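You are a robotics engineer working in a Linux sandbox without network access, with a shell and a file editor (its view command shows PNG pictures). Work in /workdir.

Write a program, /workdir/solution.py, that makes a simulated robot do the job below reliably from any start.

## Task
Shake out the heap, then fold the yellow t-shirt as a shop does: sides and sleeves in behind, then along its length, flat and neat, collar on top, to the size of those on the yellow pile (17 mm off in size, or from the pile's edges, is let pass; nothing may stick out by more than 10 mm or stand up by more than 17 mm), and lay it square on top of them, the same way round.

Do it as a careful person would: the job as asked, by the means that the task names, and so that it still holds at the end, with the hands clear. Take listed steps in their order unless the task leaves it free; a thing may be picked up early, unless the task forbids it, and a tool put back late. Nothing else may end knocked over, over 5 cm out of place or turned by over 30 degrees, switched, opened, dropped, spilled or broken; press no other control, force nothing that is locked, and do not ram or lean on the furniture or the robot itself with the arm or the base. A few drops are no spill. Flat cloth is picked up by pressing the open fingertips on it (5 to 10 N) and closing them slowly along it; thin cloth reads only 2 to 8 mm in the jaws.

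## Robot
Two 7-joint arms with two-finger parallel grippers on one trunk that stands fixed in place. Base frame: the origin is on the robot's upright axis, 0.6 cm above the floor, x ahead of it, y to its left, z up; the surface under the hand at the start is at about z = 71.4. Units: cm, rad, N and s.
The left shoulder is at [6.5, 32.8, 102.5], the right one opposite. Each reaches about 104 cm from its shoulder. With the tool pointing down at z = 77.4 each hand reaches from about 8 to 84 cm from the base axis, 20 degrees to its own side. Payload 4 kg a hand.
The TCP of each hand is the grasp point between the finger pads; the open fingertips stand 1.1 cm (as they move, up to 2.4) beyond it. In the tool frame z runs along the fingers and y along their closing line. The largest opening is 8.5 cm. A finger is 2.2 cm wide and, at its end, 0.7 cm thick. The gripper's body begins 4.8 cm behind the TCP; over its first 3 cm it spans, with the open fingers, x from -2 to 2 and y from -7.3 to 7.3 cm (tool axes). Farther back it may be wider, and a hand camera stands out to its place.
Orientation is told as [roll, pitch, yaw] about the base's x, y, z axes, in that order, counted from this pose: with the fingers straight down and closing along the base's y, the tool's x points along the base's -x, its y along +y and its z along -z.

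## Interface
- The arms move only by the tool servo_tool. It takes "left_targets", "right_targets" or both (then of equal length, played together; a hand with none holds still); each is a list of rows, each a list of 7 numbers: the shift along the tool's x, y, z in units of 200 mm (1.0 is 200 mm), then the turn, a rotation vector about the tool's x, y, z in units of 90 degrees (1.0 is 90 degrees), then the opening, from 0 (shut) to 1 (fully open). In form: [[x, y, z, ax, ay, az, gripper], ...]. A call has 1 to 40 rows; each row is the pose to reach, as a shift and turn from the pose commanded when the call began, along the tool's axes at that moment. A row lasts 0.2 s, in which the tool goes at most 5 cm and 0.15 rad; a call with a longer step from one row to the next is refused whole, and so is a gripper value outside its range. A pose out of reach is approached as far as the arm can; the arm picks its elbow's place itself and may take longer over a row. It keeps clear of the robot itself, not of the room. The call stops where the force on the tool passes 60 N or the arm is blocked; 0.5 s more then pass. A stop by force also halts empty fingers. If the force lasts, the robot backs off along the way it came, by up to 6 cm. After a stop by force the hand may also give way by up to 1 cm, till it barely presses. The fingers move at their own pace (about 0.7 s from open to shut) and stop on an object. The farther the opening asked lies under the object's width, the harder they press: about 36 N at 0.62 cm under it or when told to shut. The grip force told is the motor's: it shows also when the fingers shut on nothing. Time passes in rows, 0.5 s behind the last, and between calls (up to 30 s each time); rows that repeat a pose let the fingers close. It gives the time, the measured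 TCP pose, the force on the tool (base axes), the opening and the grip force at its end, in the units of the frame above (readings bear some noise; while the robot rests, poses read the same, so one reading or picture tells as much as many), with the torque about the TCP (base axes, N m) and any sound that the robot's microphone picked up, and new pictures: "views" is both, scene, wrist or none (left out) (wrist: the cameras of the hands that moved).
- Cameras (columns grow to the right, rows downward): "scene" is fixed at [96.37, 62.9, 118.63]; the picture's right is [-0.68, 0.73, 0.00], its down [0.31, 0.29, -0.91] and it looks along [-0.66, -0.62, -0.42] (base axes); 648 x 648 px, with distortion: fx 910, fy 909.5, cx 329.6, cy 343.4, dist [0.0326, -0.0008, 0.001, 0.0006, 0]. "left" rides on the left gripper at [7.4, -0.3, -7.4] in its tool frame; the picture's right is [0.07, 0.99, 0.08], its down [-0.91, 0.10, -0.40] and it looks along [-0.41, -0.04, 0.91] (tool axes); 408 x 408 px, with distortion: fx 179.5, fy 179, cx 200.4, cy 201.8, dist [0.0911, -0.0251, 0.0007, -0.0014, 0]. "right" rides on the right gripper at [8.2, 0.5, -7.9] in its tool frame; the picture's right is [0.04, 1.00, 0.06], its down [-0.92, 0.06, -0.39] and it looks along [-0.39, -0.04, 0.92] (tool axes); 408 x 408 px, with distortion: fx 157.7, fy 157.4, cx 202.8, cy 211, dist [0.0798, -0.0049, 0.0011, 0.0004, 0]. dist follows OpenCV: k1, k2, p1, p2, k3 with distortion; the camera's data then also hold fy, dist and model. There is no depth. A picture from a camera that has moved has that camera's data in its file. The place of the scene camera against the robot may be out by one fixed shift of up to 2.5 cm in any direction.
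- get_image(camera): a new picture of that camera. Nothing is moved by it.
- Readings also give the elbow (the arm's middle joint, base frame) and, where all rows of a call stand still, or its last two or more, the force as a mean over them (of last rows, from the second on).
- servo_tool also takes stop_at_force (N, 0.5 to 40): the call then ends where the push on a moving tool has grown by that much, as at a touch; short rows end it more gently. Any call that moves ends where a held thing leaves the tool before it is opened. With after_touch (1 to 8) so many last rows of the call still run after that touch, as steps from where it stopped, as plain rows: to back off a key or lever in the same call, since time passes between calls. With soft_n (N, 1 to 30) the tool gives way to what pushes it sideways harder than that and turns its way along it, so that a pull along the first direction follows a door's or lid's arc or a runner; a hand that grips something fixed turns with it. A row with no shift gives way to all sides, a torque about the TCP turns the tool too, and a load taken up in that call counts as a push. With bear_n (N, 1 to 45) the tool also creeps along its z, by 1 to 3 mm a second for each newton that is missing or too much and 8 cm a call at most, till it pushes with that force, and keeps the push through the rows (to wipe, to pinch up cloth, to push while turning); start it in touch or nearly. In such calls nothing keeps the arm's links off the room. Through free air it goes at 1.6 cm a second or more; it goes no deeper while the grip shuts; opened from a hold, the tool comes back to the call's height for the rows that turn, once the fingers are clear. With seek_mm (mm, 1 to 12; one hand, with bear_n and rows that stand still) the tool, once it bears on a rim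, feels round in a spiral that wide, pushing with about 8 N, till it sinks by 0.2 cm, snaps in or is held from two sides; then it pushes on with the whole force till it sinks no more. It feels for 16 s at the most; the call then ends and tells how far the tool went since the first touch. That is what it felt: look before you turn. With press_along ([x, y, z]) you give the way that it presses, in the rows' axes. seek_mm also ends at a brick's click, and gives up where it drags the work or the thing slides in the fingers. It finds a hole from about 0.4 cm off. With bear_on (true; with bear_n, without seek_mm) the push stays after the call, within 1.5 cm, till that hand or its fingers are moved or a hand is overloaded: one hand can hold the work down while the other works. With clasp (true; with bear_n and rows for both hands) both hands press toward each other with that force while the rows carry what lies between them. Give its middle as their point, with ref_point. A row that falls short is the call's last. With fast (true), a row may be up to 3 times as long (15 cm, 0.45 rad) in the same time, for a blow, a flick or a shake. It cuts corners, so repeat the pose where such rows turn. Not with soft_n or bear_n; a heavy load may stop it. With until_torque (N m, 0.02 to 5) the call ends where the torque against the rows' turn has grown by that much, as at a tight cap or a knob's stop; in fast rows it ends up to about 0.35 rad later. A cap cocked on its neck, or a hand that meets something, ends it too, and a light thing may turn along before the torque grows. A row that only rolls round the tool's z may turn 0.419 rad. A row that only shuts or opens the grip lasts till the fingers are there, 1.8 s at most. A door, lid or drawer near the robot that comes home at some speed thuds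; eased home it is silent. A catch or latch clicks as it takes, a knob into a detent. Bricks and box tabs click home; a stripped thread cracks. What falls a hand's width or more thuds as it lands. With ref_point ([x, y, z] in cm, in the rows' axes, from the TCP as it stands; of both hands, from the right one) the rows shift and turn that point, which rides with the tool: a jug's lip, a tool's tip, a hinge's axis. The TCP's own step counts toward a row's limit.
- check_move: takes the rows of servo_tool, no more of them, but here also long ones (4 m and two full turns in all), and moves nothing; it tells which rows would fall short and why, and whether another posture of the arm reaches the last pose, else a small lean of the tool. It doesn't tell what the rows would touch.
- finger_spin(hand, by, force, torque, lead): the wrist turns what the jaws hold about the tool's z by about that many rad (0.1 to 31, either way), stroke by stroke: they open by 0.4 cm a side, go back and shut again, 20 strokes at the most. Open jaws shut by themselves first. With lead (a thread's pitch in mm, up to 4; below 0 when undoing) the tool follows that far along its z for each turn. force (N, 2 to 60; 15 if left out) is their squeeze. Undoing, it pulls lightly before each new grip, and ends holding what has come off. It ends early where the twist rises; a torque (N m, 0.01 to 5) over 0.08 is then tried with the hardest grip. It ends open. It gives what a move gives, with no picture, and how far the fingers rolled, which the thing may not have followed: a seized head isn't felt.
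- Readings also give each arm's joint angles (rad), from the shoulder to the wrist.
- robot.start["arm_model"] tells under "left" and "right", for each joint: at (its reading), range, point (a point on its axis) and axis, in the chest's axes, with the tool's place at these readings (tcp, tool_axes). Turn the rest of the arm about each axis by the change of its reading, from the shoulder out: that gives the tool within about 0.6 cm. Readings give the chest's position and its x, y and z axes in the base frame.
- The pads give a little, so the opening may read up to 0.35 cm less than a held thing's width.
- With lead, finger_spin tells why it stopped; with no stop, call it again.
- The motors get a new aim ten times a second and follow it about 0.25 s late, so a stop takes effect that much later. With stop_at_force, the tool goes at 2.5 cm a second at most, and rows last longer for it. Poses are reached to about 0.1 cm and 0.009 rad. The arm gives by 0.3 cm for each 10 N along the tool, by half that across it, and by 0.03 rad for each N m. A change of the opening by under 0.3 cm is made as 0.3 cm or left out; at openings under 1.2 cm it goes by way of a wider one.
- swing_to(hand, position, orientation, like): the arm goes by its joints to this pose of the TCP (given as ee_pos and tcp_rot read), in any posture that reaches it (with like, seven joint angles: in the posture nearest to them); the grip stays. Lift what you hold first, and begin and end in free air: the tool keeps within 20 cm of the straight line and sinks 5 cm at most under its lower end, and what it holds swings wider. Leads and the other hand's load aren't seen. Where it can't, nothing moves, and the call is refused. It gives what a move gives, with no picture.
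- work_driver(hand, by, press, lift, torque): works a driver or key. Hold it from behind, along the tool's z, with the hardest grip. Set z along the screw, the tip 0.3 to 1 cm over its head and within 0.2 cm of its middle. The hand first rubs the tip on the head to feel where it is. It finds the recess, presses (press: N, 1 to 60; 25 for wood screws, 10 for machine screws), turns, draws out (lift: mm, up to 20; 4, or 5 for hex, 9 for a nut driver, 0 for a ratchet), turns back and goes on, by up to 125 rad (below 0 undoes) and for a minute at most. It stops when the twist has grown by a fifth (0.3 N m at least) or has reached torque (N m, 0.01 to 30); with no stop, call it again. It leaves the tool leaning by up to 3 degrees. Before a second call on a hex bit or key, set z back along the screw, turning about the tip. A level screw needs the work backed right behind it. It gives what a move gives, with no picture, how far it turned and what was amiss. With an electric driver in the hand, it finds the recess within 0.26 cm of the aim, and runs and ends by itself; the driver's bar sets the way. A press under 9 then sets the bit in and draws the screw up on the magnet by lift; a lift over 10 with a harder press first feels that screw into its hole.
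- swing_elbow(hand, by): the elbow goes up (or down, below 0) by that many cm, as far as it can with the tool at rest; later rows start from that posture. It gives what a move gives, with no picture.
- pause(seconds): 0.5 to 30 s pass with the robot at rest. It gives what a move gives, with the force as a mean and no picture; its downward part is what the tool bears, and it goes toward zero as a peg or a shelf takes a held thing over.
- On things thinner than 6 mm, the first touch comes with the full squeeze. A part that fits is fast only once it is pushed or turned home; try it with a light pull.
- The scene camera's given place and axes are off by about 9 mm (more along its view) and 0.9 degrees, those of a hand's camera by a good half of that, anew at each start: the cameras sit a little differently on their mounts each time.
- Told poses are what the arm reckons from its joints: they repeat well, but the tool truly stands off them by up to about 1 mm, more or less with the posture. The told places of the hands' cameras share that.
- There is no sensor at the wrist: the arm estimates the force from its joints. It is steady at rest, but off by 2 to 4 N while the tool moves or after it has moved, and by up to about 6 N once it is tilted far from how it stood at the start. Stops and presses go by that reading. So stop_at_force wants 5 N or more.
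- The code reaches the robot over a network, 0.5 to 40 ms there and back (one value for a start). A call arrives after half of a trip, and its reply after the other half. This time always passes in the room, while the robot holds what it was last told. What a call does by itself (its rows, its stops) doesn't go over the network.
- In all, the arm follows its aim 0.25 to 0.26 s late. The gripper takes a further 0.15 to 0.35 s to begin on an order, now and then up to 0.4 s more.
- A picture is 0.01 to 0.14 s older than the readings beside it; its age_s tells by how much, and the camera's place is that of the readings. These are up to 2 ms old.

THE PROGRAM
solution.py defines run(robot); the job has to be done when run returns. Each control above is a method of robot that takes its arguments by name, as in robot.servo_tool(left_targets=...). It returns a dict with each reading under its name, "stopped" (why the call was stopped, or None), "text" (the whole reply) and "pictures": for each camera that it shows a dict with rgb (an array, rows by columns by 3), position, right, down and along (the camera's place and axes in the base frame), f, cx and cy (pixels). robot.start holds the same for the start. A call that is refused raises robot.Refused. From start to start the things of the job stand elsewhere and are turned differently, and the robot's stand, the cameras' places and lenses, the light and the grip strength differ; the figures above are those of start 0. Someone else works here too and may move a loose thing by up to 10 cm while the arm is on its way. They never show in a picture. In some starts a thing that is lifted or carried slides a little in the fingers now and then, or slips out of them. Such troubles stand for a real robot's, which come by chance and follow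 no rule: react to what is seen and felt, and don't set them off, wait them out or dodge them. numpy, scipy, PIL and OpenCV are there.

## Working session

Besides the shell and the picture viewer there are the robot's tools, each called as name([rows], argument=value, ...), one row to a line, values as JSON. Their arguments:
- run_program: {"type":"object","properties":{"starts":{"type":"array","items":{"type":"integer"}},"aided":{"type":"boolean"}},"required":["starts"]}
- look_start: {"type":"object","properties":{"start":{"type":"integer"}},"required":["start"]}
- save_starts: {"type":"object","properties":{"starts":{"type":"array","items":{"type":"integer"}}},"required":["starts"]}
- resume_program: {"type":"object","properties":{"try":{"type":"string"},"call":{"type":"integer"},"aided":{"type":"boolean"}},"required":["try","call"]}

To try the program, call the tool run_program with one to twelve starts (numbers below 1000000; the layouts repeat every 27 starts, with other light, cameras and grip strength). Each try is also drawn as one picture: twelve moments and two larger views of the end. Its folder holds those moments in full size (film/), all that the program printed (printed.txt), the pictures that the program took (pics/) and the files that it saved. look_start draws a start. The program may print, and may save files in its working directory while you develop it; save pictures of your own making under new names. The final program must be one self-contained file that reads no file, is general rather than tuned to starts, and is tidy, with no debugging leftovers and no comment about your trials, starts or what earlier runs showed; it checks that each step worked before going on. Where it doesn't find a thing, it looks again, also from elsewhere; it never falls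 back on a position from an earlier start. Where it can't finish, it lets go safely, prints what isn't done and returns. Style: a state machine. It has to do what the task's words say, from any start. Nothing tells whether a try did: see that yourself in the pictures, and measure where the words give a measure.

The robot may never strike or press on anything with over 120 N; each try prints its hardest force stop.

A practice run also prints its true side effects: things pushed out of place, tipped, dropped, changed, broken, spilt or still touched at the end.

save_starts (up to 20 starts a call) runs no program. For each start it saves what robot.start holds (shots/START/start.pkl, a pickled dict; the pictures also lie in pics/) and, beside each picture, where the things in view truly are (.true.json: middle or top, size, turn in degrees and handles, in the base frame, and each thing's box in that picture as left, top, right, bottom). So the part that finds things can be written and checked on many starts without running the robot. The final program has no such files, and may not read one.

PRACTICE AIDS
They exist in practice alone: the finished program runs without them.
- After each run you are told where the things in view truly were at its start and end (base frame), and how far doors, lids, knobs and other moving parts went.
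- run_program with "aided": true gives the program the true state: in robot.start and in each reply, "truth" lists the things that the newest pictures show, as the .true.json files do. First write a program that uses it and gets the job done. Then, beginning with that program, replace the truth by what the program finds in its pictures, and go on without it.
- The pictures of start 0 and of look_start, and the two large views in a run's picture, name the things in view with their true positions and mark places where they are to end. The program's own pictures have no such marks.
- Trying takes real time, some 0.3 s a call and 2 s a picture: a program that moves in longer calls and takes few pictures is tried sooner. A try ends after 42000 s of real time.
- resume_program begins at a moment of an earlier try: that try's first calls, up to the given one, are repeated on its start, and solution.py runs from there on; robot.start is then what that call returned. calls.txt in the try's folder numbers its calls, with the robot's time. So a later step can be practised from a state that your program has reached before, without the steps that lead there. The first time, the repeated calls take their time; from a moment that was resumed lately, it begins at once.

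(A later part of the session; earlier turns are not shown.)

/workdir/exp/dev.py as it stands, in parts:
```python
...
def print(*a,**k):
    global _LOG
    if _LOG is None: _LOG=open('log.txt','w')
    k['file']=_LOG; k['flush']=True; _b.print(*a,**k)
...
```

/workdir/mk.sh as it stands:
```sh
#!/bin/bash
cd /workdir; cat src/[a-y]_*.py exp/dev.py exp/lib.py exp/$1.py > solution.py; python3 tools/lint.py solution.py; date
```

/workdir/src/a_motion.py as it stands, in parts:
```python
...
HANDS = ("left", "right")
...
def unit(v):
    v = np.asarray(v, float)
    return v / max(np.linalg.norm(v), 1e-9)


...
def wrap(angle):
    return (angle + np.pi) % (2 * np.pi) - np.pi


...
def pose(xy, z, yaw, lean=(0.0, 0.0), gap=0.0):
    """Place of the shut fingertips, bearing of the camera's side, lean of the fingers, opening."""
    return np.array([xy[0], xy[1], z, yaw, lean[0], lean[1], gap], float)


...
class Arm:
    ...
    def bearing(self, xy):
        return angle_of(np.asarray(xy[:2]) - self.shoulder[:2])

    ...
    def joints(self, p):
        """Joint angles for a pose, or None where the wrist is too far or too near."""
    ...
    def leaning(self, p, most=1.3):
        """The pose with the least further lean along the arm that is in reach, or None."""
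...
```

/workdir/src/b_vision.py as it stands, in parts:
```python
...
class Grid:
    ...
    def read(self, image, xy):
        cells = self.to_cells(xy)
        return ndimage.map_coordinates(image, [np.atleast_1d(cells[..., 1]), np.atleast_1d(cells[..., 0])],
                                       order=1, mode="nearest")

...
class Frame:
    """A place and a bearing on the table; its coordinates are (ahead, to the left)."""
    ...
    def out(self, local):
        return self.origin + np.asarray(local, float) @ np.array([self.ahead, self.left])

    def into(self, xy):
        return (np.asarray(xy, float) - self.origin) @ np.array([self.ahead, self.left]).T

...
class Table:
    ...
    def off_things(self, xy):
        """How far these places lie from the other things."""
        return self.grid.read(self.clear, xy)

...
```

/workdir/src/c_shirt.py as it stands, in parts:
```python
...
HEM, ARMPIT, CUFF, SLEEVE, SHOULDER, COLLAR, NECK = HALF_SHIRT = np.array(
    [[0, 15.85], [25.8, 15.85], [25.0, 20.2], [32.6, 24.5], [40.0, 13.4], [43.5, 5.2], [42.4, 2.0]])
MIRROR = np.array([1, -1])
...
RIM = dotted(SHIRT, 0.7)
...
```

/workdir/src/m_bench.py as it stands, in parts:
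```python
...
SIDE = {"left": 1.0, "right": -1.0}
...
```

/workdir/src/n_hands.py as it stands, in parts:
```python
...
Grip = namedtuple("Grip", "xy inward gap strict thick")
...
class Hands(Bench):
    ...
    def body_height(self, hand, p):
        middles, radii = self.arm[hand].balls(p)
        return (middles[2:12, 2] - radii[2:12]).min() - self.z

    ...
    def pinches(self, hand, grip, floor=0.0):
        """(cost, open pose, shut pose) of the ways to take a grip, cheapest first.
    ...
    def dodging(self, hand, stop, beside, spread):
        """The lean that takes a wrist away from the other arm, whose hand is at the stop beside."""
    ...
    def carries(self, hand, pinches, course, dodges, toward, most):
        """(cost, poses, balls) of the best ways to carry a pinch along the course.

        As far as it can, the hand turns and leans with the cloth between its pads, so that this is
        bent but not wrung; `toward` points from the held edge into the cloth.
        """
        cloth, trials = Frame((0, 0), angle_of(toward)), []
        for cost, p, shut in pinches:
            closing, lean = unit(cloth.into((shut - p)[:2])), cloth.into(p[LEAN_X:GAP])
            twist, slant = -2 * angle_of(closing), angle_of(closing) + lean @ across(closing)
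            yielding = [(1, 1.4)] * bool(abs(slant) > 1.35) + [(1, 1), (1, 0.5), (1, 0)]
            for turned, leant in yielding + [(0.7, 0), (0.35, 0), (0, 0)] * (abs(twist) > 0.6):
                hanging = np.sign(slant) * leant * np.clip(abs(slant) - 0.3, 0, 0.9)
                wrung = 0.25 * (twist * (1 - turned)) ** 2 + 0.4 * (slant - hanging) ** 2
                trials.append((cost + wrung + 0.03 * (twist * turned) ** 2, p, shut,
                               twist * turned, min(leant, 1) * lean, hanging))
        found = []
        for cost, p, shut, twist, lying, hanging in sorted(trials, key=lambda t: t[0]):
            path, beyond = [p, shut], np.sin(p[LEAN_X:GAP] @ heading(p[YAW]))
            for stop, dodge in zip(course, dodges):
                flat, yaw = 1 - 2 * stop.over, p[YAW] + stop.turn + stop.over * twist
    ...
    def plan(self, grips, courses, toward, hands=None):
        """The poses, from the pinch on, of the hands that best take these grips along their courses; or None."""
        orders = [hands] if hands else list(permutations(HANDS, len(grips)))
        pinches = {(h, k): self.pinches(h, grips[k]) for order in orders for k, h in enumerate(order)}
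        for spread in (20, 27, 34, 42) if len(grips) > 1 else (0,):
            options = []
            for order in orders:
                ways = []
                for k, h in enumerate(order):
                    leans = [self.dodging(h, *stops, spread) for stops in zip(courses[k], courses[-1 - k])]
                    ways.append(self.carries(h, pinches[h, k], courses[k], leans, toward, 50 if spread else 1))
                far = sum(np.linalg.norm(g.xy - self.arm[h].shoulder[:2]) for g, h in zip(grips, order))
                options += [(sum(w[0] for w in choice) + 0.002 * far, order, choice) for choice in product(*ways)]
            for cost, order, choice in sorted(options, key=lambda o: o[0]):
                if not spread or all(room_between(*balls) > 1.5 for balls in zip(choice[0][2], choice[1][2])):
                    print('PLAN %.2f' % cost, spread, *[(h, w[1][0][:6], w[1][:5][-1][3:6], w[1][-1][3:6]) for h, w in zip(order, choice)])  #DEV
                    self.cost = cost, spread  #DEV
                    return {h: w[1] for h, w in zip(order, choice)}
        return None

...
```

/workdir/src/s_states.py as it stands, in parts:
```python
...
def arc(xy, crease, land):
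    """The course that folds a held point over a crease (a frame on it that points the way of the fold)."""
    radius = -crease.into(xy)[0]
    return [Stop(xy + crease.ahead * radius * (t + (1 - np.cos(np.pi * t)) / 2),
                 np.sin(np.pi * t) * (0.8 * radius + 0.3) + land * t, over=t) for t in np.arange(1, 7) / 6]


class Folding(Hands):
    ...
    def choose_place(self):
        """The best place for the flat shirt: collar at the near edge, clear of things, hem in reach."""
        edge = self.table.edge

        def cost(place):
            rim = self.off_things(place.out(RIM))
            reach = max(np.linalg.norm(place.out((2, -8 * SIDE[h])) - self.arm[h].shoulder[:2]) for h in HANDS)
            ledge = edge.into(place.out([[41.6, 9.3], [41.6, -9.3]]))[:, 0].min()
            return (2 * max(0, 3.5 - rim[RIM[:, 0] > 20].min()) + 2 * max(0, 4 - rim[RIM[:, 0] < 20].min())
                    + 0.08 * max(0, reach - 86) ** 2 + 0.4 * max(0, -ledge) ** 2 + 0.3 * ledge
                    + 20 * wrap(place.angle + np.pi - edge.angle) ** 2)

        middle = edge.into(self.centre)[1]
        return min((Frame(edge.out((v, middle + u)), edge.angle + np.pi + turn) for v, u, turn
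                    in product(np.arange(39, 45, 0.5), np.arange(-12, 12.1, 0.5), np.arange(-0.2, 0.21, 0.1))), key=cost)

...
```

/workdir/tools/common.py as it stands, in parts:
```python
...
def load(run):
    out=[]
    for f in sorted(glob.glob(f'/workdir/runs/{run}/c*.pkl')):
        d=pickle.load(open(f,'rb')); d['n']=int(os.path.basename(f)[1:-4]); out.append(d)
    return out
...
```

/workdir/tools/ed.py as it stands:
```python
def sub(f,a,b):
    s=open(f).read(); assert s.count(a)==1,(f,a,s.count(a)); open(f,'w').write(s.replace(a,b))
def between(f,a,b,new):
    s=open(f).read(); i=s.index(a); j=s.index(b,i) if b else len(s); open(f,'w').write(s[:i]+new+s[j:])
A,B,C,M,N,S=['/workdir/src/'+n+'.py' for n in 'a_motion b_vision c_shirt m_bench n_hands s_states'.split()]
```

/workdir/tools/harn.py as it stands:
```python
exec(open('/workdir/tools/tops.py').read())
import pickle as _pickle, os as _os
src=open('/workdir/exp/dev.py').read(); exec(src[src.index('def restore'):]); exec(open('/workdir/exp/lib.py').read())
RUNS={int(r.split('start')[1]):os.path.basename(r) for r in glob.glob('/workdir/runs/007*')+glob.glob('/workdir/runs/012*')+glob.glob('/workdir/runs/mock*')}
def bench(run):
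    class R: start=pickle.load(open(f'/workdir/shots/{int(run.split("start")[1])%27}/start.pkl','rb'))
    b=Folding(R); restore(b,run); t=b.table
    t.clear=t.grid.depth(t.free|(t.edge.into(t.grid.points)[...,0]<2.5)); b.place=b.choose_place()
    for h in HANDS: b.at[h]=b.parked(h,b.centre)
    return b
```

```bash
cd /workdir && rm -rf runs/mock_start5; mkdir runs/mock_start5; cp /tmp/mock/5/survey.pkl runs/mock_start5/; cat > /tmp/d.py <<'EOF'
exec(open('/workdir/tools/harn.py').read())
b=bench('mock_start5'); E=b.table.edge
for v,u,t in((39.5,2,0),(39.5,4,.1),(40,5.7,.2)):
    P=Frame(E.out((v,u)),E.angle+np.pi+t); rim=b.off_things(P.out(RIM)); print(v,u,t,rim[RIM[:,0]>20].min(),rim[RIM[:,0]<20].min())
    grips=[Grip(P.out((3.2,s*4.8)),unit(P.ahead-.3*s*P.left),5.4,.6,.35) for s in(1,-1)]
    C=[arc(g.xy,Frame(P.out((21,0)),P.angle),1.9) for g in grips]; b.plan(grips,C,P.ahead)
    pin=b.pinches('left',grips[1]); print([(round(c,2),p[3:6]) for c,p,_ in pin])
    dod=[b.dodging('left',*s,20) for s in zip(C[1],C[0])]; print(np.array(dod).ravel())
    for c,path,_ in b.carries('left',pin,C[1],dod,P.ahead,4): print('  ',round(c,2),[q[3:6] for q in path[1:]])
    print('   joints',[b.arm['left'].joints(q)[4:] for q in path[1:]])
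EOF
python3 /tmp/d.py | sed 's/array//g' | cut -c1-260
```

```text
39.5 2 0 3.425135612487793 4.114516882686352
PLAN 4.75 20 ('right', ([ 75.31, -33.77,  72.71,   0.1 ,   0.24,   0.09]), ([0.92, 0.46, 0.61]), ([1.73, 0.11, 0.37])) ('left', ([ 83.17, -22.35,  73.36,  -0.88,   0.49,  -0.7 ]), ([-1.35, -0.02, -0.44]), ([-1.82, -0.22, -0.29]))
[(np.float64(1.38), ([-0.88,  0.49, -0.7 ])), (np.float64(1.59), ([-0.62,  0.57, -0.49]))]
[-0.22 -0.29 -0.22 -0.29 -0.22 -0.29 -0.22 -0.29 -0.22 -0.29 -0.22 -0.29]
   3.56 [([-0.88,  0.49, -0.7 ]), ([-1.2 ,  0.3 , -0.68]), ([-1.51,  0.14, -0.56]), ([-1.82, -0.02, -0.44]), ([-2.13, -0.22, -0.29]), ([-2.45, -0.22, -0.29]), ([-2.76, -0.22, -0.29])]
   4.08 [([-0.88,  0.49, -0.7 ]), ([-1.04,  0.3 , -0.68]), ([-1.2 ,  0.14, -0.56]), ([-1.35, -0.02, -0.44]), ([-1.51, -0.22, -0.29]), ([-1.66, -0.22, -0.29]), ([-1.82, -0.22, -0.29])]
   4.18 [([-0.62,  0.57, -0.49]), ([-1.  ,  0.3 , -0.68]), ([-1.37,  0.14, -0.56]), ([-1.74, -0.02, -0.44]), ([-2.12, -0.22, -0.29]), ([-2.49, -0.22, -0.29]), ([-2.86, -0.22, -0.29])]
   4.92 [([-0.62,  0.57, -0.49]), ([-0.81,  0.3 , -0.68]), ([-1.  ,  0.14, -0.56]), ([-1.18, -0.02, -0.44]), ([-1.37, -0.22, -0.29]), ([-1.56, -0.22, -0.29]), ([-1.74, -0.22, -0.29])]
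   joints [([-0.11,  0.49,  0.07]), ([-0.62,  0.81,  0.63]), ([-0.47,  1.11,  0.64]), ([-0.41,  1.34,  0.76]), ([-0.36,  1.59,  0.89]), ([-0.38,  1.25,  1.23]), ([-0.42,  1.01,  1.54])]
39.5 4 0.1 3.7194914156189345 4.597929294370186
PLAN 4.58 20 ('right', ([ 77.  , -32.65,  72.71,   0.2 ,   0.23,   0.11]), ([1.02, 0.4 , 0.65]), ([1.83, 0.07, 0.38])) ('left', ([ 83.65, -20.48,  73.31,  -0.78,   0.52,  -0.61]), ([-1.25, -0.03, -0.43]), ([-1.72, -0.19, -0.31]))
[(np.float64(1.3), ([-0.78,  0.52, -0.61])), (np.float64(1.48), ([-1.05,  0.47, -0.94])), (np.float64(1.52), ([-0.52,  0.57, -0.41]))]
[-0.19 -0.31 -0.19 -0.31 -0.19 -0.31 -0.19 -0.31 -0.19 -0.31 -0.19 -0.31]
   3.39 [([-0.78,  0.52, -0.61]), ([-1.1 ,  0.29, -0.67]), ([-1.41,  0.13, -0.55]), ([-1.72, -0.03, -0.43]), ([-2.03, -0.19, -0.31]), ([-2.35, -0.19, -0.31]), ([-2.66, -0.19, -0.31])]
   3.46 [([-1.05,  0.47, -0.94]), ([-1.3 ,  0.29, -0.67]), ([-1.55,  0.13, -0.55]), ([-1.8 , -0.03, -0.43]), ([-2.05, -0.19, -0.31]), ([-2.3 , -0.19, -0.31]), ([-2.55, -0.19, -0.31])]
   3.79 [([-1.05,  0.47, -0.94]), ([-1.17,  0.29, -0.67]), ([-1.3 ,  0.13, -0.55]), ([-1.42, -0.03, -0.43]), ([-1.55, -0.19, -0.31]), ([-1.67, -0.19, -0.31]), ([-1.8 , -0.19, -0.31])]
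   3.91 [([-0.78,  0.52, -0.61]), ([-0.94,  0.29, -0.67]), ([-1.1 ,  0.13, -0.55]), ([-1.25, -0.03, -0.43]), ([-1.41, -0.19, -0.31]), ([-1.56, -0.19, -0.31]), ([-1.72, -0.19, -0.31])]
   joints [([-0.52,  0.46,  0.62]), ([-0.6 ,  0.83,  0.76]), ([-0.46,  1.14,  0.74]), ([-0.4 ,  1.35,  0.82]), ([-0.37,  1.47,  0.96]), ([-0.4 ,  1.16,  1.25]), ([-0.46,  0.92,  1.53])]
40 5.7 0.2 0.957538160798098 4.4433370219870065
PLAN 3.89 20 ('right', ([ 78.76, -32.08,  72.48,   0.3 ,   0.03,   0.08]), ([0.3 , 0.16, 0.33]), ([0.3 , 0.16, 0.33])) ('left', ([ 84.76, -19.96,  73.45,  -0.95,   0.5 ,  -0.81]), ([-2.02, -0.08, -0.5 ]), ([-3.1 , -0.52, -0.15]))
[(np.float64(1.22), ([-0.68,  0.54, -0.52])), (np.float64(1.27), ([-0.95,  0.5 , -0.81])), (np.float64(1.52), ([-0.42,  0.61, -0.35]))]
[-0.16 -0.33 -0.16 -0.33 -0.16 -0.33 -0.16 -0.33 -0.16 -0.33 -0.16 -0.33]
   2.41 [([-0.95,  0.5 , -0.81]), ([-1.3 ,  0.33, -0.62]), ([-1.66,  0.15, -0.55]), ([-2.02, -0.08, -0.5 ]), ([-2.38, -0.25, -0.32]), ([-2.74, -0.4 , -0.21]), ([-3.1 , -0.52, -0.15])]
   3.09 [([-0.95,  0.5 , -0.81]), ([-1.2 ,  0.29, -0.65]), ([-1.45,  0.12, -0.54]), ([-1.7 , -0.04, -0.42]), ([-1.95, -0.16, -0.33]), ([-2.2 , -0.16, -0.33]), ([-2.45, -0.16, -0.33])]
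   3.23 [([-0.68,  0.54, -0.52]), ([-1.  ,  0.29, -0.65]), ([-1.31,  0.12, -0.54]), ([-1.62, -0.04, -0.42]), ([-1.93, -0.16, -0.33]), ([-2.25, -0.16, -0.33]), ([-2.56, -0.16, -0.33])]
   3.43 [([-0.95,  0.5 , -0.81]), ([-1.07,  0.29, -0.65]), ([-1.2 ,  0.12, -0.54]), ([-1.32, -0.04, -0.42]), ([-1.45, -0.16, -0.33]), ([-1.57, -0.16, -0.33]), ([-1.7 , -0.16, -0.33])]Traceback (most recent call last):
  File "/tmp/d.py", line 10, in <module>
    print('   joints',[b.arm['left'].joints(q)[4:] for q in path[1:]])
                       ~~~~~~~~~~~~~~~~~~~~~~~^^^^
TypeError: 'NoneType' object is not subscriptable
```

```bash
cd /workdir && cat > /tmp/d.py <<'EOF'
exec(open('/workdir/tools/harn.py').read())
b=bench('mock_start5'); E=b.table.edge; print(b.arm['left'].limits)
H=b.holding
def holding(hand,stop,yaw,lean):
    r=H(hand,stop,yaw,lean)
    if r is None:
        arm=b.arm[hand]; p=arm.leaning(pose(stop.xy,b.z+stop.height,yaw,lean),1.6)
        print('  fail over %.2f'%stop.over,'turn %.2f'%(yaw-arm.bearing(stop.xy)),lean,p is not None and (p[4:6],arm.joints(p),round(b.body_height(hand,p),1)))
    return r
b.holding=holding
for v,u,t in((39.5,2,0),):
    P=Frame(E.out((v,u)),E.angle+np.pi+t)
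    grips=[Grip(P.out((3.2,s*4.8)),unit(P.ahead-.3*s*P.left),5.4,.6,.35) for s in(1,-1)]
    C=[arc(g.xy,Frame(P.out((21,0)),P.angle),1.9) for g in grips]
    pin=b.pinches('left',grips[1]); dod=[b.dodging('left',*s,20) for s in zip(C[1],C[0])]
    b.carries('left',pin[:1],C[1],dod,P.ahead,4)
R=pickle.load(open('/tmp/R.pkl','rb'))
for k in range(27):
    b=bench(R[k]); P=b.place; print(k,'turn %.1f v %.1f'%(wrap(P.angle+np.pi-b.table.edge.angle),b.table.edge.into(P.origin)[0]),[(round(float(np.linalg.norm(P.out((3,-5*SIDE[h]))-b.arm[h].shoulder[:2]))),round(float(np.degrees(-SIDE[h]*wrap(b.arm[h].bearing(P.out((3,-5*SIDE[h])))-P.angle-np.pi))))) for h in HANDS])
EOF
python3 /tmp/d.py | sed 's/array//g' | cut -c1-260
```

```text
[3.05 2.2  3.05 2.53 3.05 2.04 3.05]
  fail over 0.83 turn -2.46 [-0.79 -0.14] (([-0.55, -0.33]), ([ 0.39,  1.3 ,  0.  ,  0.45, -0.51,  1.78,  2.71]), np.float64(12.1))
  fail over 1.00 turn -2.91 [-0.87  0.2 ] (([-0.55, -0.04]), ([ 0.49,  1.35,  0.  ,  0.5 , -0.29,  1.76,  3.09]), np.float64(5.8))
  fail over 1.00 turn -2.91 [-0.54 -0.04] (([-0.54, -0.04]), ([ 0.49,  1.34,  0.  ,  0.52, -0.29,  1.75,  3.09]), np.float64(5.8))
  fail over 0.83 turn -2.46 [-0.22 -0.29] (([-0.22, -0.29]), ([ 0.46,  0.96,  0.  ,  1.07, -0.38,  1.21,  2.81]), np.float64(13.3))
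0 turn 0.0 v 41.0 [(80, 9), (84, 31)]
1 turn 0.0 v 40.5 [(73, 12), (88, 27)]
2 turn 0.0 v 40.0 [(65, 4), (94, 32)]
3 turn 0.0 v 41.0 [(74, 7), (88, 32)]
4 turn 0.1 v 39.5 [(68, 8), (92, 30)]
5 turn 0.2 v 39.0 [(93, 10), (71, 28)]
6 turn 0.0 v 40.5 [(71, 12), (86, 29)]
7 turn 0.0 v 41.0 [(72, 13), (88, 27)]
8 turn -0.1 v 41.0 [(73, 1), (91, 37)]
9 turn 0.2 v 42.0 [(73, 18), (86, 22)]
10 turn 0.0 v 40.5 [(69, 11), (90, 28)]
11 turn 0.0 v 39.5 [(72, 13), (79, 30)]
12 turn 0.0 v 39.5 [(68, 4), (95, 31)]
13 turn 0.0 v 40.0 [(71, 5), (93, 33)]
14 turn -0.1 v 40.0 [(72, 1), (89, 37)]
15 turn 0.1 v 40.0 [(64, 9), (95, 27)]
16 turn 0.0 v 41.0 [(76, 7), (84, 33)]
17 turn 0.0 v 40.5 [(74, 9), (91, 29)]
18 turn 0.0 v 40.0 [(66, 7), (92, 31)]
19 turn 0.0 v 40.5 [(77, 4), (84, 37)]
20 turn 0.0 v 40.5 [(66, 4), (96, 31)]
21 turn 0.0 v 39.5 [(68, 5), (94, 31)]
22 turn 0.0 v 40.5 [(71, 10), (84, 32)]
23 turn 0.0 v 41.0 [(81, 5), (85, 35)]
24 turn 0.1 v 42.0 [(79, 9), (86, 31)]
25 turn 0.0 v 41.0 [(81, 8), (83, 32)]
26 turn 0.1 v 41.5 [(74, 16), (88, 24)]
```

```bash
cd /workdir && cat > /tmp/e4.py <<'EOF'
exec(open('/workdir/tools/ed.py').read())
between(N,"            yielding = [(1, 1.4)]","                hanging = np.sign(slant)",'''            for turned, leant in product((1, 0.7, 0.35, 0) if abs(twist) > 0.6 else (1,), (1.4, 1, 0.5, 0)):
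                if (leant > 1 and abs(slant) < 1.35) or (leant and turned < 0.7):
                    continue
''')
sub(N,"50 if spread else 1","70 if spread else 1")
sub(S,"place.out((2, -8 * SIDE[h]))","place.out((21, -21.5 * SIDE[h]))")
sub(S,"reach - 86","reach - 62")
sub(S,"np.arange(-0.2, 0.21, 0.1))","np.arange(-0.2, 0.31, 0.1))")
EOF
python3 /tmp/e4.py; OMP_NUM_THREADS=1 python3 tools/wring.py 0,; cat > /tmp/d2.py <<'EOF'
exec(open('/workdir/tools/harn.py').read())
R=pickle.load(open('/tmp/R.pkl','rb')); R[27]='mock_start5'
for k in range(28):
    b=bench(R[k]); P=b.place; E=b.table.edge; rim=b.off_things(P.out(RIM)); print(k,'turn %.1f v %.1f rim %.1f %.1f ledge %.1f cuff %.1f'%(wrap(P.angle+np.pi-E.angle),E.into(P.origin)[0],rim[RIM[:,0]>20].min(),rim[RIM[:,0]<20].min(),E.into(P.out([[41.6,9],[41.6,-9]]))[:,0].min(),E.into(P.out([SLEEVE,SLEEVE*MIRROR]))[:,0].min()),end=' | ' if k%2==0 else '\n')
EOF
python3 /tmp/d2.py; ./mk.sh f2; OMP_NUM_THREADS=1 timeout 500 python3 tools/mock.py 5 21
```

```text
 0 || 85 s20 r a 32 l35 w 17   2 l a 47 l26 w 21   2
 1 || 88 s20 r a 47 l37 w 12   2 l a 32 l15 w 17   7
 2 || 94 s20 r a 47 l49 w 23   3 l a 17 l15 w  9   7
 3 || 88 s20 r a 47 l35 w  9   2 l a 32 l20 w 17   3
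 4 || 92 s20 r a 47 l43 w 18   3 l a 17 l15 w  9   7
 5 || 93 s20 r a 32 l 7 w 18  24 l a 62 l49 w 36   8
 6 || 86 s20 r a 32 l40 w 20   2 l a 17 l15 w  9   7
 7 || 87 s20 r a 47 l35 w  9   2 l a 32 l15 w 17   7
 8 || 92 s20 r a 47 l40 w 15   2 l a 32 l20 w 17   3
 9 || 80 s20 r a 32 l23 w 17   2 l a 32 l15 w 17   7
10 || 88 s20 r a 47 l35 w  9   2 l a 32 l15 w 17   7
11 || 79 s20 r a 32 l23 w 17   2 l a 17 l18 w 12   5
12 || 95 s20 r a 47 l55 w 29   3 l a 17 l15 w  9   7
13 || 93 s20 r a 47 l46 w 20   3 l a 32 l15 w 17   7
14 || 89 s20 r a 47 l35 w  9   2 l a 32 l15 w 17   7
15 || 93 s20 r a 47 l46 w 20   3 l a 17 l15 w  9   7
16 || 84 s20 r a 32 l32 w 17   2 l a 32 l29 w 17   2
17 || 88 s20 r a 47 l35 w  9   2 l a 32 l26 w 17   2
18 || 92 s20 r a 47 l43 w 18   3 l a 17 l15 w  9   7
19 || 84 s20 r a 32 l29 w 17   2 l a 47 l20 w 17   4
20 || 96 s20 r a 47 l57 w 32   3 l a  2 l 4 w 20  22
21 || 94 s20 r a 47 l52 w 26   3 l a 17 l 4 w  5  20
22 || 84 s20 r a 32 l32 w 17   2 l a 32 l15 w 20  21
23 || 84 s20 r a 32 l32 w 17   2 l a 47 l32 w  6   2
24 || 86 s20 r a 32 l37 w 17   2 l a 32 l35 w 17   2
25 || 83 s20 r a 32 l29 w 17   2 l a 47 l29 w 24   2
26 || 87 s20 r a 47 l37 w 12   2 l a 17 l20 w 15   2
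0 turn 0.0 v 41.0 rim 4.7 4.3 ledge -0.6 cuff 8.4 | 1 turn 0.0 v 40.5 rim 3.7 4.8 ledge -1.1 cuff 7.9
2 turn 0.0 v 39.5 rim 3.2 3.7 ledge -2.1 cuff 6.9 | 3 turn 0.0 v 41.0 rim 3.6 4.1 ledge -0.6 cuff 8.4
4 turn 0.1 v 39.5 rim 2.4 4.0 ledge -2.8 cuff 4.6 | 5 turn 0.2 v 39.0 rim 0.5 4.1 ledge -3.6 cuff 2.2
6 turn 0.0 v 40.5 rim 3.7 4.2 ledge -1.1 cuff 7.9 | 7 turn 0.0 v 40.5 rim 3.8 4.5 ledge -1.1 cuff 7.9
8 turn -0.1 v 41.0 rim 0.2 3.1 ledge -1.3 cuff 6.1 | 9 turn 0.0 v 40.0 rim 2.4 5.8 ledge -1.6 cuff 7.4
10 turn -0.1 v 40.0 rim 3.6 4.0 ledge -2.3 cuff 5.1 | 11 turn 0.0 v 39.5 rim 2.6 4.9 ledge -2.1 cuff 6.9
12 turn 0.0 v 39.5 rim 3.3 2.2 ledge -2.1 cuff 6.9 | 13 turn 0.0 v 40.0 rim 4.2 4.2 ledge -1.6 cuff 7.4
14 turn -0.1 v 39.5 rim 2.6 4.8 ledge -2.8 cuff 4.6 | 15 turn 0.0 v 39.5 rim 1.8 1.6 ledge -2.1 cuff 6.9
16 turn 0.0 v 41.0 rim 4.0 4.7 ledge -0.6 cuff 8.4 | 17 turn -0.1 v 40.5 rim 3.8 3.7 ledge -1.8 cuff 5.6
18 turn 0.0 v 39.5 rim 1.0 4.5 ledge -2.1 cuff 6.9 | 19 turn 0.0 v 40.5 rim 0.3 4.7 ledge -1.1 cuff 7.9
20 turn 0.0 v 40.5 rim 3.1 4.1 ledge -1.1 cuff 7.9 | 21 turn 0.0 v 39.5 rim 3.4 0.8 ledge -2.1 cuff 6.9
22 turn 0.0 v 40.5 rim 1.7 4.3 ledge -1.1 cuff 7.9 | 23 turn 0.0 v 41.0 rim 3.8 4.8 ledge -0.6 cuff 8.4
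24 turn 0.1 v 42.0 rim 3.5 4.4 ledge -0.3 cuff 7.1 | 25 turn 0.0 v 41.0 rim 3.9 4.5 ledge -0.6 cuff 8.4
26 turn 0.1 v 41.0 rim 3.0 2.9 ledge -1.3 cuff 6.1 | 27 turn 0.2 v 39.5 rim 3.6 5.4 ledge -3.1 cuff 2.7
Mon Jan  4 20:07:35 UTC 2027
5 t=282 cpu=14 finish 18 0.46 20 1.13 20 5.36 20 1.13 20 0.60 20 1.24 20 2.04 20 0.78 20
21 t=295 cpu=13 finish 18 0.47 20 0.52 20 3.42 20 0.52 20 0.40 20 2.00 20 1.62 20 0.77 20
```

```bash
cd /workdir && cat > /tmp/e5.py <<'EOF'
exec(open('/workdir/tools/ed.py').read())
between(S,"            return (2 * max(0, 3.5 - rim","        middle = edge.into",'''            tight = np.maximum([3.5 - rim[RIM[:, 0] > 20].min(), 4 - rim[RIM[:, 0] < 20].min()], 0)
            return (np.sum(1.2 * tight + (0.4, 1.0) * tight ** 2) + 0.08 * max(0, reach - 62) ** 2
                    + 0.4 * max(0, -ledge) ** 2 + 0.3 * ledge + 20 * wrap(place.angle + np.pi - edge.angle) ** 2)

''')
EOF
python3 /tmp/e5.py; python3 /tmp/d2.py; OMP_NUM_THREADS=1 python3 tools/wring.py 0, 2,5,12,15,20,21; ./mk.sh f2; OMP_NUM_THREADS=1 timeout 500 python3 tools/mock.py 5 21 12 15; mkdir -p old/v21; cp src/* exp/lib.py old/v21/
```

```text
0 turn 0.0 v 41.0 rim 4.7 4.3 ledge -0.6 cuff 8.4 | 1 turn 0.0 v 40.5 rim 3.7 4.8 ledge -1.1 cuff 7.9
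2 turn 0.0 v 39.5 rim 3.2 3.7 ledge -2.1 cuff 6.9 | 3 turn 0.0 v 41.0 rim 3.6 4.1 ledge -0.6 cuff 8.4
4 turn 0.1 v 39.5 rim 2.4 4.0 ledge -2.8 cuff 4.6 | 5 turn 0.2 v 39.0 rim 0.5 4.1 ledge -3.6 cuff 2.2
6 turn 0.0 v 40.5 rim 3.7 4.2 ledge -1.1 cuff 7.9 | 7 turn 0.0 v 40.5 rim 3.8 4.5 ledge -1.1 cuff 7.9
8 turn -0.1 v 41.0 rim 0.2 3.1 ledge -1.3 cuff 6.1 | 9 turn 0.0 v 40.0 rim 2.4 5.8 ledge -1.6 cuff 7.4
10 turn -0.1 v 40.0 rim 3.6 4.0 ledge -2.3 cuff 5.1 | 11 turn 0.0 v 39.5 rim 2.6 4.9 ledge -2.1 cuff 6.9
12 turn 0.0 v 39.5 rim 2.3 3.2 ledge -2.1 cuff 6.9 | 13 turn 0.0 v 40.0 rim 4.2 4.2 ledge -1.6 cuff 7.4
14 turn -0.1 v 39.5 rim 2.6 4.8 ledge -2.8 cuff 4.6 | 15 turn 0.1 v 40.0 rim 2.5 3.0 ledge -2.3 cuff 5.1
16 turn 0.0 v 41.0 rim 4.0 4.7 ledge -0.6 cuff 8.4 | 17 turn -0.1 v 40.5 rim 3.8 3.7 ledge -1.8 cuff 5.6
18 turn 0.0 v 39.5 rim 1.0 4.5 ledge -2.1 cuff 6.9 | 19 turn 0.0 v 40.0 rim 0.5 5.2 ledge -1.6 cuff 7.4
20 turn 0.0 v 40.0 rim 3.0 3.9 ledge -1.6 cuff 7.4 | 21 turn 0.0 v 40.0 rim 1.6 2.8 ledge -1.6 cuff 7.4
22 turn 0.0 v 40.5 rim 1.7 4.3 ledge -1.1 cuff 7.9 | 23 turn 0.0 v 41.0 rim 3.8 4.8 ledge -0.6 cuff 8.4
24 turn 0.1 v 42.0 rim 3.5 4.4 ledge -0.3 cuff 7.1 | 25 turn 0.0 v 41.0 rim 3.9 4.5 ledge -0.6 cuff 8.4
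26 turn 0.1 v 41.0 rim 2.5 3.4 ledge -1.3 cuff 6.1 | 27 turn 0.2 v 39.5 rim 3.6 5.4 ledge -3.1 cuff 2.7
 2 || 94 s20 r a 47 l49 w 23   3 l a 17 l15 w  9   7
 5 || 93 s20 r a 32 l 7 w 18  24 l a 62 l49 w 36   8
12 || 96 s20 r a 47 l55 w 29   3 l a 17 l15 w  9   7
15 || 95 s20 r a 62 l49 w 38   7 l a 17 l15 w  9   7
20 || 96 s20 r a 47 l55 w 29   3 l a 17 l 4 w  5  20
21 || 96 s20 r a 62 l49 w 38   7 l a 32 l15 w 20  21
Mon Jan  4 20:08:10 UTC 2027
5 t=282 cpu=14 finish 18 0.46 20 1.13 20 5.36 20 1.13 20 0.59 20 1.27 20 2.16 20 0.78 20
21 t=293 cpu=14 finish 18 0.47 20 0.52 20 2.79 20 0.52 20 0.39 20 2.07 20 1.58 20 0.77 20
12 t=293 cpu=14 finish 18 0.47 20 0.52 20 2.90 20 0.52 20 0.40 20 2.19 20 1.89 20 0.81 20
15 t=282 cpu=14 finish 18 0.46 20 0.51 20 2.66 20 0.51 20 0.39 20 2.08 20 1.52 20 0.73 20
```

run_program(starts=[81,83,86,88,89,91,93,95,96,100,101,102], aided=true)

```text
start 81: the program ran to its end; ended at 524 s after 296 calls; force stops 0; side effects: none; picture: runs/024_start81/film.png
truly, at the start (base frame, cm): yellow t-shirt middle [66.7, 17.1, 74.7], its own corners (two of the hem, then the upper outer ends) [[68.9, 20.1, 71.5], [69.6, 15.3, 71.6], [66.9, 10.8, 71.5], [59.6, 23.9, 71.5]], the middle of its top edge [66.5, 12.3, 74.8], 19% lying open; folded yellow t-shirt middle [71.9, -29.6, 74.5], turned -91.0 degrees; folded yellow t-shirt middle [72.0, -29.0, 72.4], turned -94.0 degrees; welcome tray middle [67.3, 55.0, 72.6], turned -96.0 degrees
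truly, at the end (base frame, cm): yellow t-shirt middle [70.6, -29.7, 76.9], its own corners (two of the hem, then the upper outer ends) [[81.0, -23.4, 76.6], [81.1, -34.5, 76.3], [73.2, -24.8, 78.0], [73.1, -34.8, 76.5]], the middle of its top edge [81.4, -29.7, 76.5], 27% lying open; welcome tray middle [67.3, 55.0, 72.6], turned -96.0 degrees

start 83: the program ran to its end; ended at 482 s after 281 calls; force stops 0; side effects: none; picture: runs/024_start83/film.png
truly, at the start (base frame, cm): yellow t-shirt middle [54.2, 41.7, 75.6], its own corners (two of the hem, then the upper outer ends) [[51.4, 39.6, 72.9], [51.6, 42.4, 73.3], [50.5, 52.4, 73.8], [62.4, 38.9, 72.9]], the middle of its top edge [54.8, 44.7, 78.8], 19% lying open; brandy flask middle [64.6, 72.1, 77.7], turned -67.0 degrees; welcome tray middle [43.5, 76.7, 74.0], turned -74.0 degrees; brandy flask middle [63.1, 80.5, 77.7], turned -78.0 degrees; brandy flask middle [69.5, 78.1, 77.7], turned -68.0 degrees; brandy flask middle [65.6, 86.5, 77.7], turned -41.0 degrees; brandy flask middle [75.3, 79.9, 77.7], turned -113.0 degrees; embroidered towel middle [81.7, 55.7, 75.3], its own corners [[75.8, 56.8, 72.9], [83.9, 45.8, 72.9], [91.3, 51.7, 72.9], [69.7, 65.9, 73.1]], 20% lying open; folded yellow t-shirt middle [71.8, 5.3, 75.9], turned -67.0 degrees; brandy flask middle [60.7, 92.1, 77.7], turned -28.0 degrees; folded yellow t-shirt middle [71.6, 6.3, 73.8], turned -70.0 degrees
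truly, at the end (base frame, cm): yellow t-shirt middle [70.6, 5.2, 78.3], its own corners (two of the hem, then the upper outer ends) [[77.0, 12.6, 77.9], [82.8, 0.7, 77.6], [72.4, 6.8, 78.7], [75.4, 7.9, 78.0]], the middle of its top edge [81.9, 8.3, 77.2], 29% lying open; welcome tray middle [43.5, 76.7, 74.0], turned -74.0 degrees

start 86: the program ran to its end; ended at 563 s after 286 calls; force stops 0; side effects: none; picture: runs/024_start86/film.png
truly, at the start (base frame, cm): yellow t-shirt middle [70.7, -23.9, 75.7], its own corners (two of the hem, then the upper outer ends) [[65.6, -23.6, 72.7], [70.1, -21.1, 75.4], [71.0, -34.3, 72.7], [66.8, -17.8, 72.7]], the middle of its top edge [77.7, -30.6, 73.1], 18% lying open; folded yellow t-shirt middle [43.8, -45.8, 75.7], turned -95.0 degrees; folded yellow t-shirt middle [43.4, -45.6, 73.6], turned -98.0 degrees; welcome tray middle [85.6, 13.1, 73.8], turned -120.0 degrees
truly, at the end (base frame, cm): yellow t-shirt middle [66.1, -25.2, 73.4], its own corners (two of the hem, then the upper outer ends) [[56.9, -9.7, 73.1], [88.1, -9.8, 73.7], [56.1, -11.4, 73.3], [54.9, -43.0, 77.1]], the middle of its top edge [56.7, -37.9, 72.7], 51% lying open; folded yellow t-shirt middle [43.8, -45.8, 75.7], turned -95.0 degrees; folded yellow t-shirt middle [43.4, -45.6, 73.6], turned -98.0 degrees

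start 88: the program ran to its end; ended at 609 s after 338 calls; force stops 0; side effects: none; picture: runs/024_start88/film.png
truly, at the start (base frame, cm): yellow t-shirt middle [66.0, 29.2, 75.5], its own corners (two of the hem, then the upper outer ends) [[66.7, 36.2, 72.5], [69.7, 31.3, 72.5], [62.6, 24.7, 72.9], [63.0, 33.2, 72.5]], the middle of its top edge [63.5, 18.0, 73.0], 21% lying open; welcome tray middle [50.3, 66.9, 73.6], turned -81.0 degrees; brandy flask middle [77.0, 65.9, 77.3], turned -142.0 degrees; brandy flask middle [70.3, 73.1, 77.3], turned -66.0 degrees
truly, at the end (base frame, cm): yellow t-shirt middle [64.1, -19.1, 77.8], its own corners (two of the hem, then the upper outer ends) [[73.9, -10.7, 77.3], [75.2, -24.4, 77.9], [70.3, -19.4, 77.9], [68.2, -18.8, 77.4]], the middle of its top edge [74.5, -18.5, 76.9], 26% lying open; welcome tray middle [50.3, 66.9, 73.6], turned -81.0 degrees; folded yellow t-shirt middle [65.1, -18.8, 75.5], turned -83.0 degrees

start 89: the program ran to its end; ended at 329 s after 192 calls; force stops 0; side effects: none; picture: runs/024_start89/film.png
truly, at the start (base frame, cm): yellow t-shirt middle [59.7, 27.9, 73.4], its own corners (two of the hem, then the upper outer ends) [[58.2, 37.4, 71.4], [60.9, 33.4, 72.8], [48.8, 34.3, 72.9], [69.1, 21.1, 71.3]], the middle of its top edge [53.9, 35.4, 71.3], 25% lying open; welcome tray middle [55.3, 67.8, 72.4], turned -84.0 degrees; brandy flask middle [75.2, 59.6, 76.1], turned -86.0 degrees; brandy flask middle [76.2, 67.5, 76.1], turned -59.0 degrees; folded yellow t-shirt middle [66.6, -4.4, 74.3], turned -108.0 degrees; folded yellow t-shirt middle [66.3, -3.6, 72.2], turned -111.0 degrees; brandy flask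 middle [73.5, 78.2, 76.1], turned -84.0 degrees; brandy flask middle [84.1, 64.4, 76.1], turned -69.0 degrees
truly, at the end (base frame, cm): yellow t-shirt middle [64.9, -4.1, 76.5], its own corners (two of the hem, then the upper outer ends) [[75.0, -1.4, 75.9], [70.2, -12.1, 76.8], [69.4, -1.4, 76.6], [68.6, -6.4, 75.8]], the middle of its top edge [76.4, -7.4, 75.5], 29% lying open; welcome tray middle [55.3, 67.8, 72.4], turned -84.0 degrees

start 91: the program ran to its end; ended at 352 s after 194 calls; force stops 0; side effects: none; picture: runs/024_start91/film.png
truly, at the start (base frame, cm): yellow t-shirt middle [65.6, 29.6, 74.3], its own corners (two of the hem, then the upper outer ends) [[68.8, 34.5, 71.4], [69.3, 28.7, 73.7], [57.5, 31.4, 71.4], [69.1, 23.6, 71.4]], the middle of its top edge [55.9, 26.2, 72.0], 20% lying open; welcome tray middle [48.3, 71.5, 72.5], turned -80.0 degrees; brandy flask middle [68.4, 65.5, 76.2], turned -76.0 degrees; brandy flask middle [67.0, 74.7, 76.2], turned -61.0 degrees; folded yellow t-shirt middle [65.6, -11.0, 74.4], turned -70.0 degrees; brandy flask middle [72.9, 69.7, 76.2], turned -85.0 degrees; folded yellow t-shirt middle [65.4, -10.0, 72.3], turned -72.0 degrees
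truly, at the end (base frame, cm): yellow t-shirt middle [65.0, -11.0, 76.9], its own corners (two of the hem, then the upper outer ends) [[73.3, -4.5, 76.3], [74.2, -12.6, 77.0], [67.5, -5.9, 77.1], [69.4, -15.3, 76.8]], the middle of its top edge [75.5, -6.2, 75.8], 28% lying open; welcome tray middle [48.3, 71.5, 72.5], turned -80.0 degrees

start 93: the program ran to its end; ended at 550 s after 290 calls; force stops 0; side effects: none; picture: runs/024_start93/film.png
truly, at the start (base frame, cm): yellow t-shirt middle [58.4, 43.5, 74.6], its own corners (two of the hem, then the upper outer ends) [[54.9, 47.9, 72.3], [54.7, 51.7, 72.3], [63.3, 50.0, 75.4], [63.1, 47.1, 72.2]], the middle of its top edge [61.0, 40.0, 77.7], 22% lying open; welcome tray middle [47.6, 75.7, 73.3], turned -78.0 degrees; brandy flask middle [68.4, 70.6, 77.0], turned -46.0 degrees; brandy flask middle [66.0, 81.3, 77.0], turned -78.0 degrees
truly, at the end (base frame, cm): yellow t-shirt middle [63.2, 38.9, 73.1], its own corners (two of the hem, then the upper outer ends) [[75.7, 15.1, 73.6], [49.8, 26.4, 73.2], [54.6, 58.3, 73.2], [51.1, 34.2, 72.5]], the middle of its top edge [64.6, 56.6, 72.2], 47% lying open; welcome tray middle [47.6, 75.7, 73.3], turned -78.0 degrees

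start 95: the program ran to its end; ended at 340 s after 193 calls; force stops 0; side effects: none; picture: runs/024_start95/film.png
truly, at the start (base frame, cm): yellow t-shirt middle [64.9, 28.2, 73.6], its own corners (two of the hem, then the upper outer ends) [[69.1, 31.9, 71.3], [65.3, 30.2, 71.4], [57.7, 34.9, 71.2], [71.5, 20.2, 71.2]], the middle of its top edge [55.0, 26.7, 71.7], 25% lying open; welcome tray middle [56.3, 68.4, 72.3], turned -87.0 degrees; brandy flask middle [75.5, 63.2, 76.0], turned -86.0 degrees; brandy flask middle [75.0, 70.0, 76.0], turned -86.0 degrees; brandy flask middle [81.1, 69.8, 76.0], turned -70.0 degrees; folded yellow t-shirt middle [67.9, -8.0, 74.2], turned -101.0 degrees
truly, at the end (base frame, cm): yellow t-shirt middle [67.1, -7.4, 76.5], its own corners (two of the hem, then the upper outer ends) [[78.0, -4.4, 76.0], [74.0, -15.4, 76.0], [72.4, -4.6, 76.7], [71.5, -9.4, 75.9]], the middle of its top edge [78.4, -10.5, 75.4], 29% lying open; welcome tray middle [56.3, 68.4, 72.3], turned -87.0 degrees

start 96: the program ran to its end; ended at 468 s after 269 calls; force stops 0; side effects: none; picture: runs/024_start96/film.png
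truly, at the start (base frame, cm): yellow t-shirt middle [52.2, 41.7, 74.7], its own corners (two of the hem, then the upper outer ends) [[47.3, 37.4, 72.5], [44.2, 43.8, 72.6], [47.9, 53.3, 73.1], [51.3, 40.2, 72.5]], the middle of its top edge [56.6, 47.2, 75.0], 24% lying open
truly, at the end (base frame, cm): yellow t-shirt middle [69.4, 6.6, 77.9], its own corners (two of the hem, then the upper outer ends) [[81.1, 10.1, 77.3], [77.8, -2.6, 77.5], [73.8, 10.1, 78.3], [69.7, 0.5, 78.5]], the middle of its top edge [80.4, 6.3, 77.2], 28% lying open; welcome tray middle [42.7, 74.5, 73.6], turned -76.0 degrees

start 100: the program ran to its end; ended at 543 s after 297 calls; force stops 0; side effects: none; picture: runs/024_start100/film.png
truly, at the start (base frame, cm): yellow t-shirt middle [68.6, 20.6, 74.6], its own corners (two of the hem, then the upper outer ends) [[65.1, 23.0, 72.3], [68.5, 28.4, 72.4], [76.6, 27.6, 73.3], [70.9, 18.7, 72.3]], the middle of its top edge [71.0, 19.8, 77.6], 22% lying open; folded yellow t-shirt middle [62.7, -18.7, 75.3], turned -99.0 degrees; welcome tray middle [67.7, 54.8, 73.4], turned -98.0 degrees; folded yellow t-shirt middle [62.6, -18.5, 73.2], turned -101.0 degrees
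truly, at the end (base frame, cm): yellow t-shirt middle [61.6, -18.7, 77.7], its own corners (two of the hem, then the upper outer ends) [[72.0, -18.9, 77.3], [70.6, -26.2, 77.9], [66.4, -19.8, 78.0], [68.0, -14.5, 78.5]], the middle of its top edge [72.7, -19.6, 77.3], 25% lying open; folded yellow t-shirt middle [62.7, -18.7, 75.3], turned -99.0 degrees; welcome tray middle [67.7, 54.8, 73.4], turned -98.0 degrees; folded yellow t-shirt middle [62.6, -18.5, 73.2], turned -101.0 degrees

start 101: the program ran to its end; ended at 362 s after 216 calls; force stops 0; side effects: none; picture: runs/024_start101/film.png
truly, at the start (base frame, cm): yellow t-shirt middle [56.5, 42.8, 74.6], its own corners (two of the hem, then the upper outer ends) [[46.8, 41.7, 72.3], [48.9, 47.0, 72.9], [53.9, 48.9, 72.2], [61.7, 33.8, 72.2]], the middle of its top edge [59.0, 46.3, 72.9], 24% lying open; welcome tray middle [42.8, 77.1, 73.3], turned -76.0 degrees; folded yellow t-shirt middle [70.1, 4.8, 75.3], turned -98.0 degrees; folded yellow t-shirt middle [69.7, 5.5, 73.1], turned -101.0 degrees; brandy flask middle [67.3, 75.9, 77.0], turned -130.0 degrees; brandy flask middle [64.3, 84.0, 77.0], turned -133.0 degrees
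truly, at the end (base frame, cm): yellow t-shirt middle [69.1, 4.8, 77.7], its own corners (two of the hem, then the upper outer ends) [[79.0, 7.0, 77.8], [77.8, -2.3, 76.9], [75.0, 7.3, 78.5], [73.0, 3.3, 78.8]], the middle of its top edge [80.2, 3.6, 76.5], 26% lying open; welcome tray middle [42.8, 77.1, 73.3], turned -76.0 degrees

start 102: the program ran to its end; ended at 576 s after 317 calls; force stops 0; side effects: none; picture: runs/024_start102/film.png
truly, at the start (base frame, cm): yellow t-shirt middle [64.5, 31.1, 74.9], its own corners (two of the hem, then the upper outer ends) [[67.8, 33.0, 71.8], [65.5, 38.1, 71.7], [59.3, 30.9, 71.7], [68.7, 23.2, 72.3]], the middle of its top edge [67.8, 23.2, 71.9], 18% lying open
truly, at the end (base frame, cm): yellow t-shirt middle [47.7, 30.6, 73.1], its own corners (two of the hem, then the upper outer ends) [[37.2, 29.0, 71.7], [38.2, 24.7, 71.9], [44.7, 35.4, 72.6], [48.2, 25.2, 73.3]], the middle of its top edge [38.3, 27.5, 72.0], 25% lying open; welcome tray middle [47.6, 74.2, 72.8], turned -78.0 degrees
```

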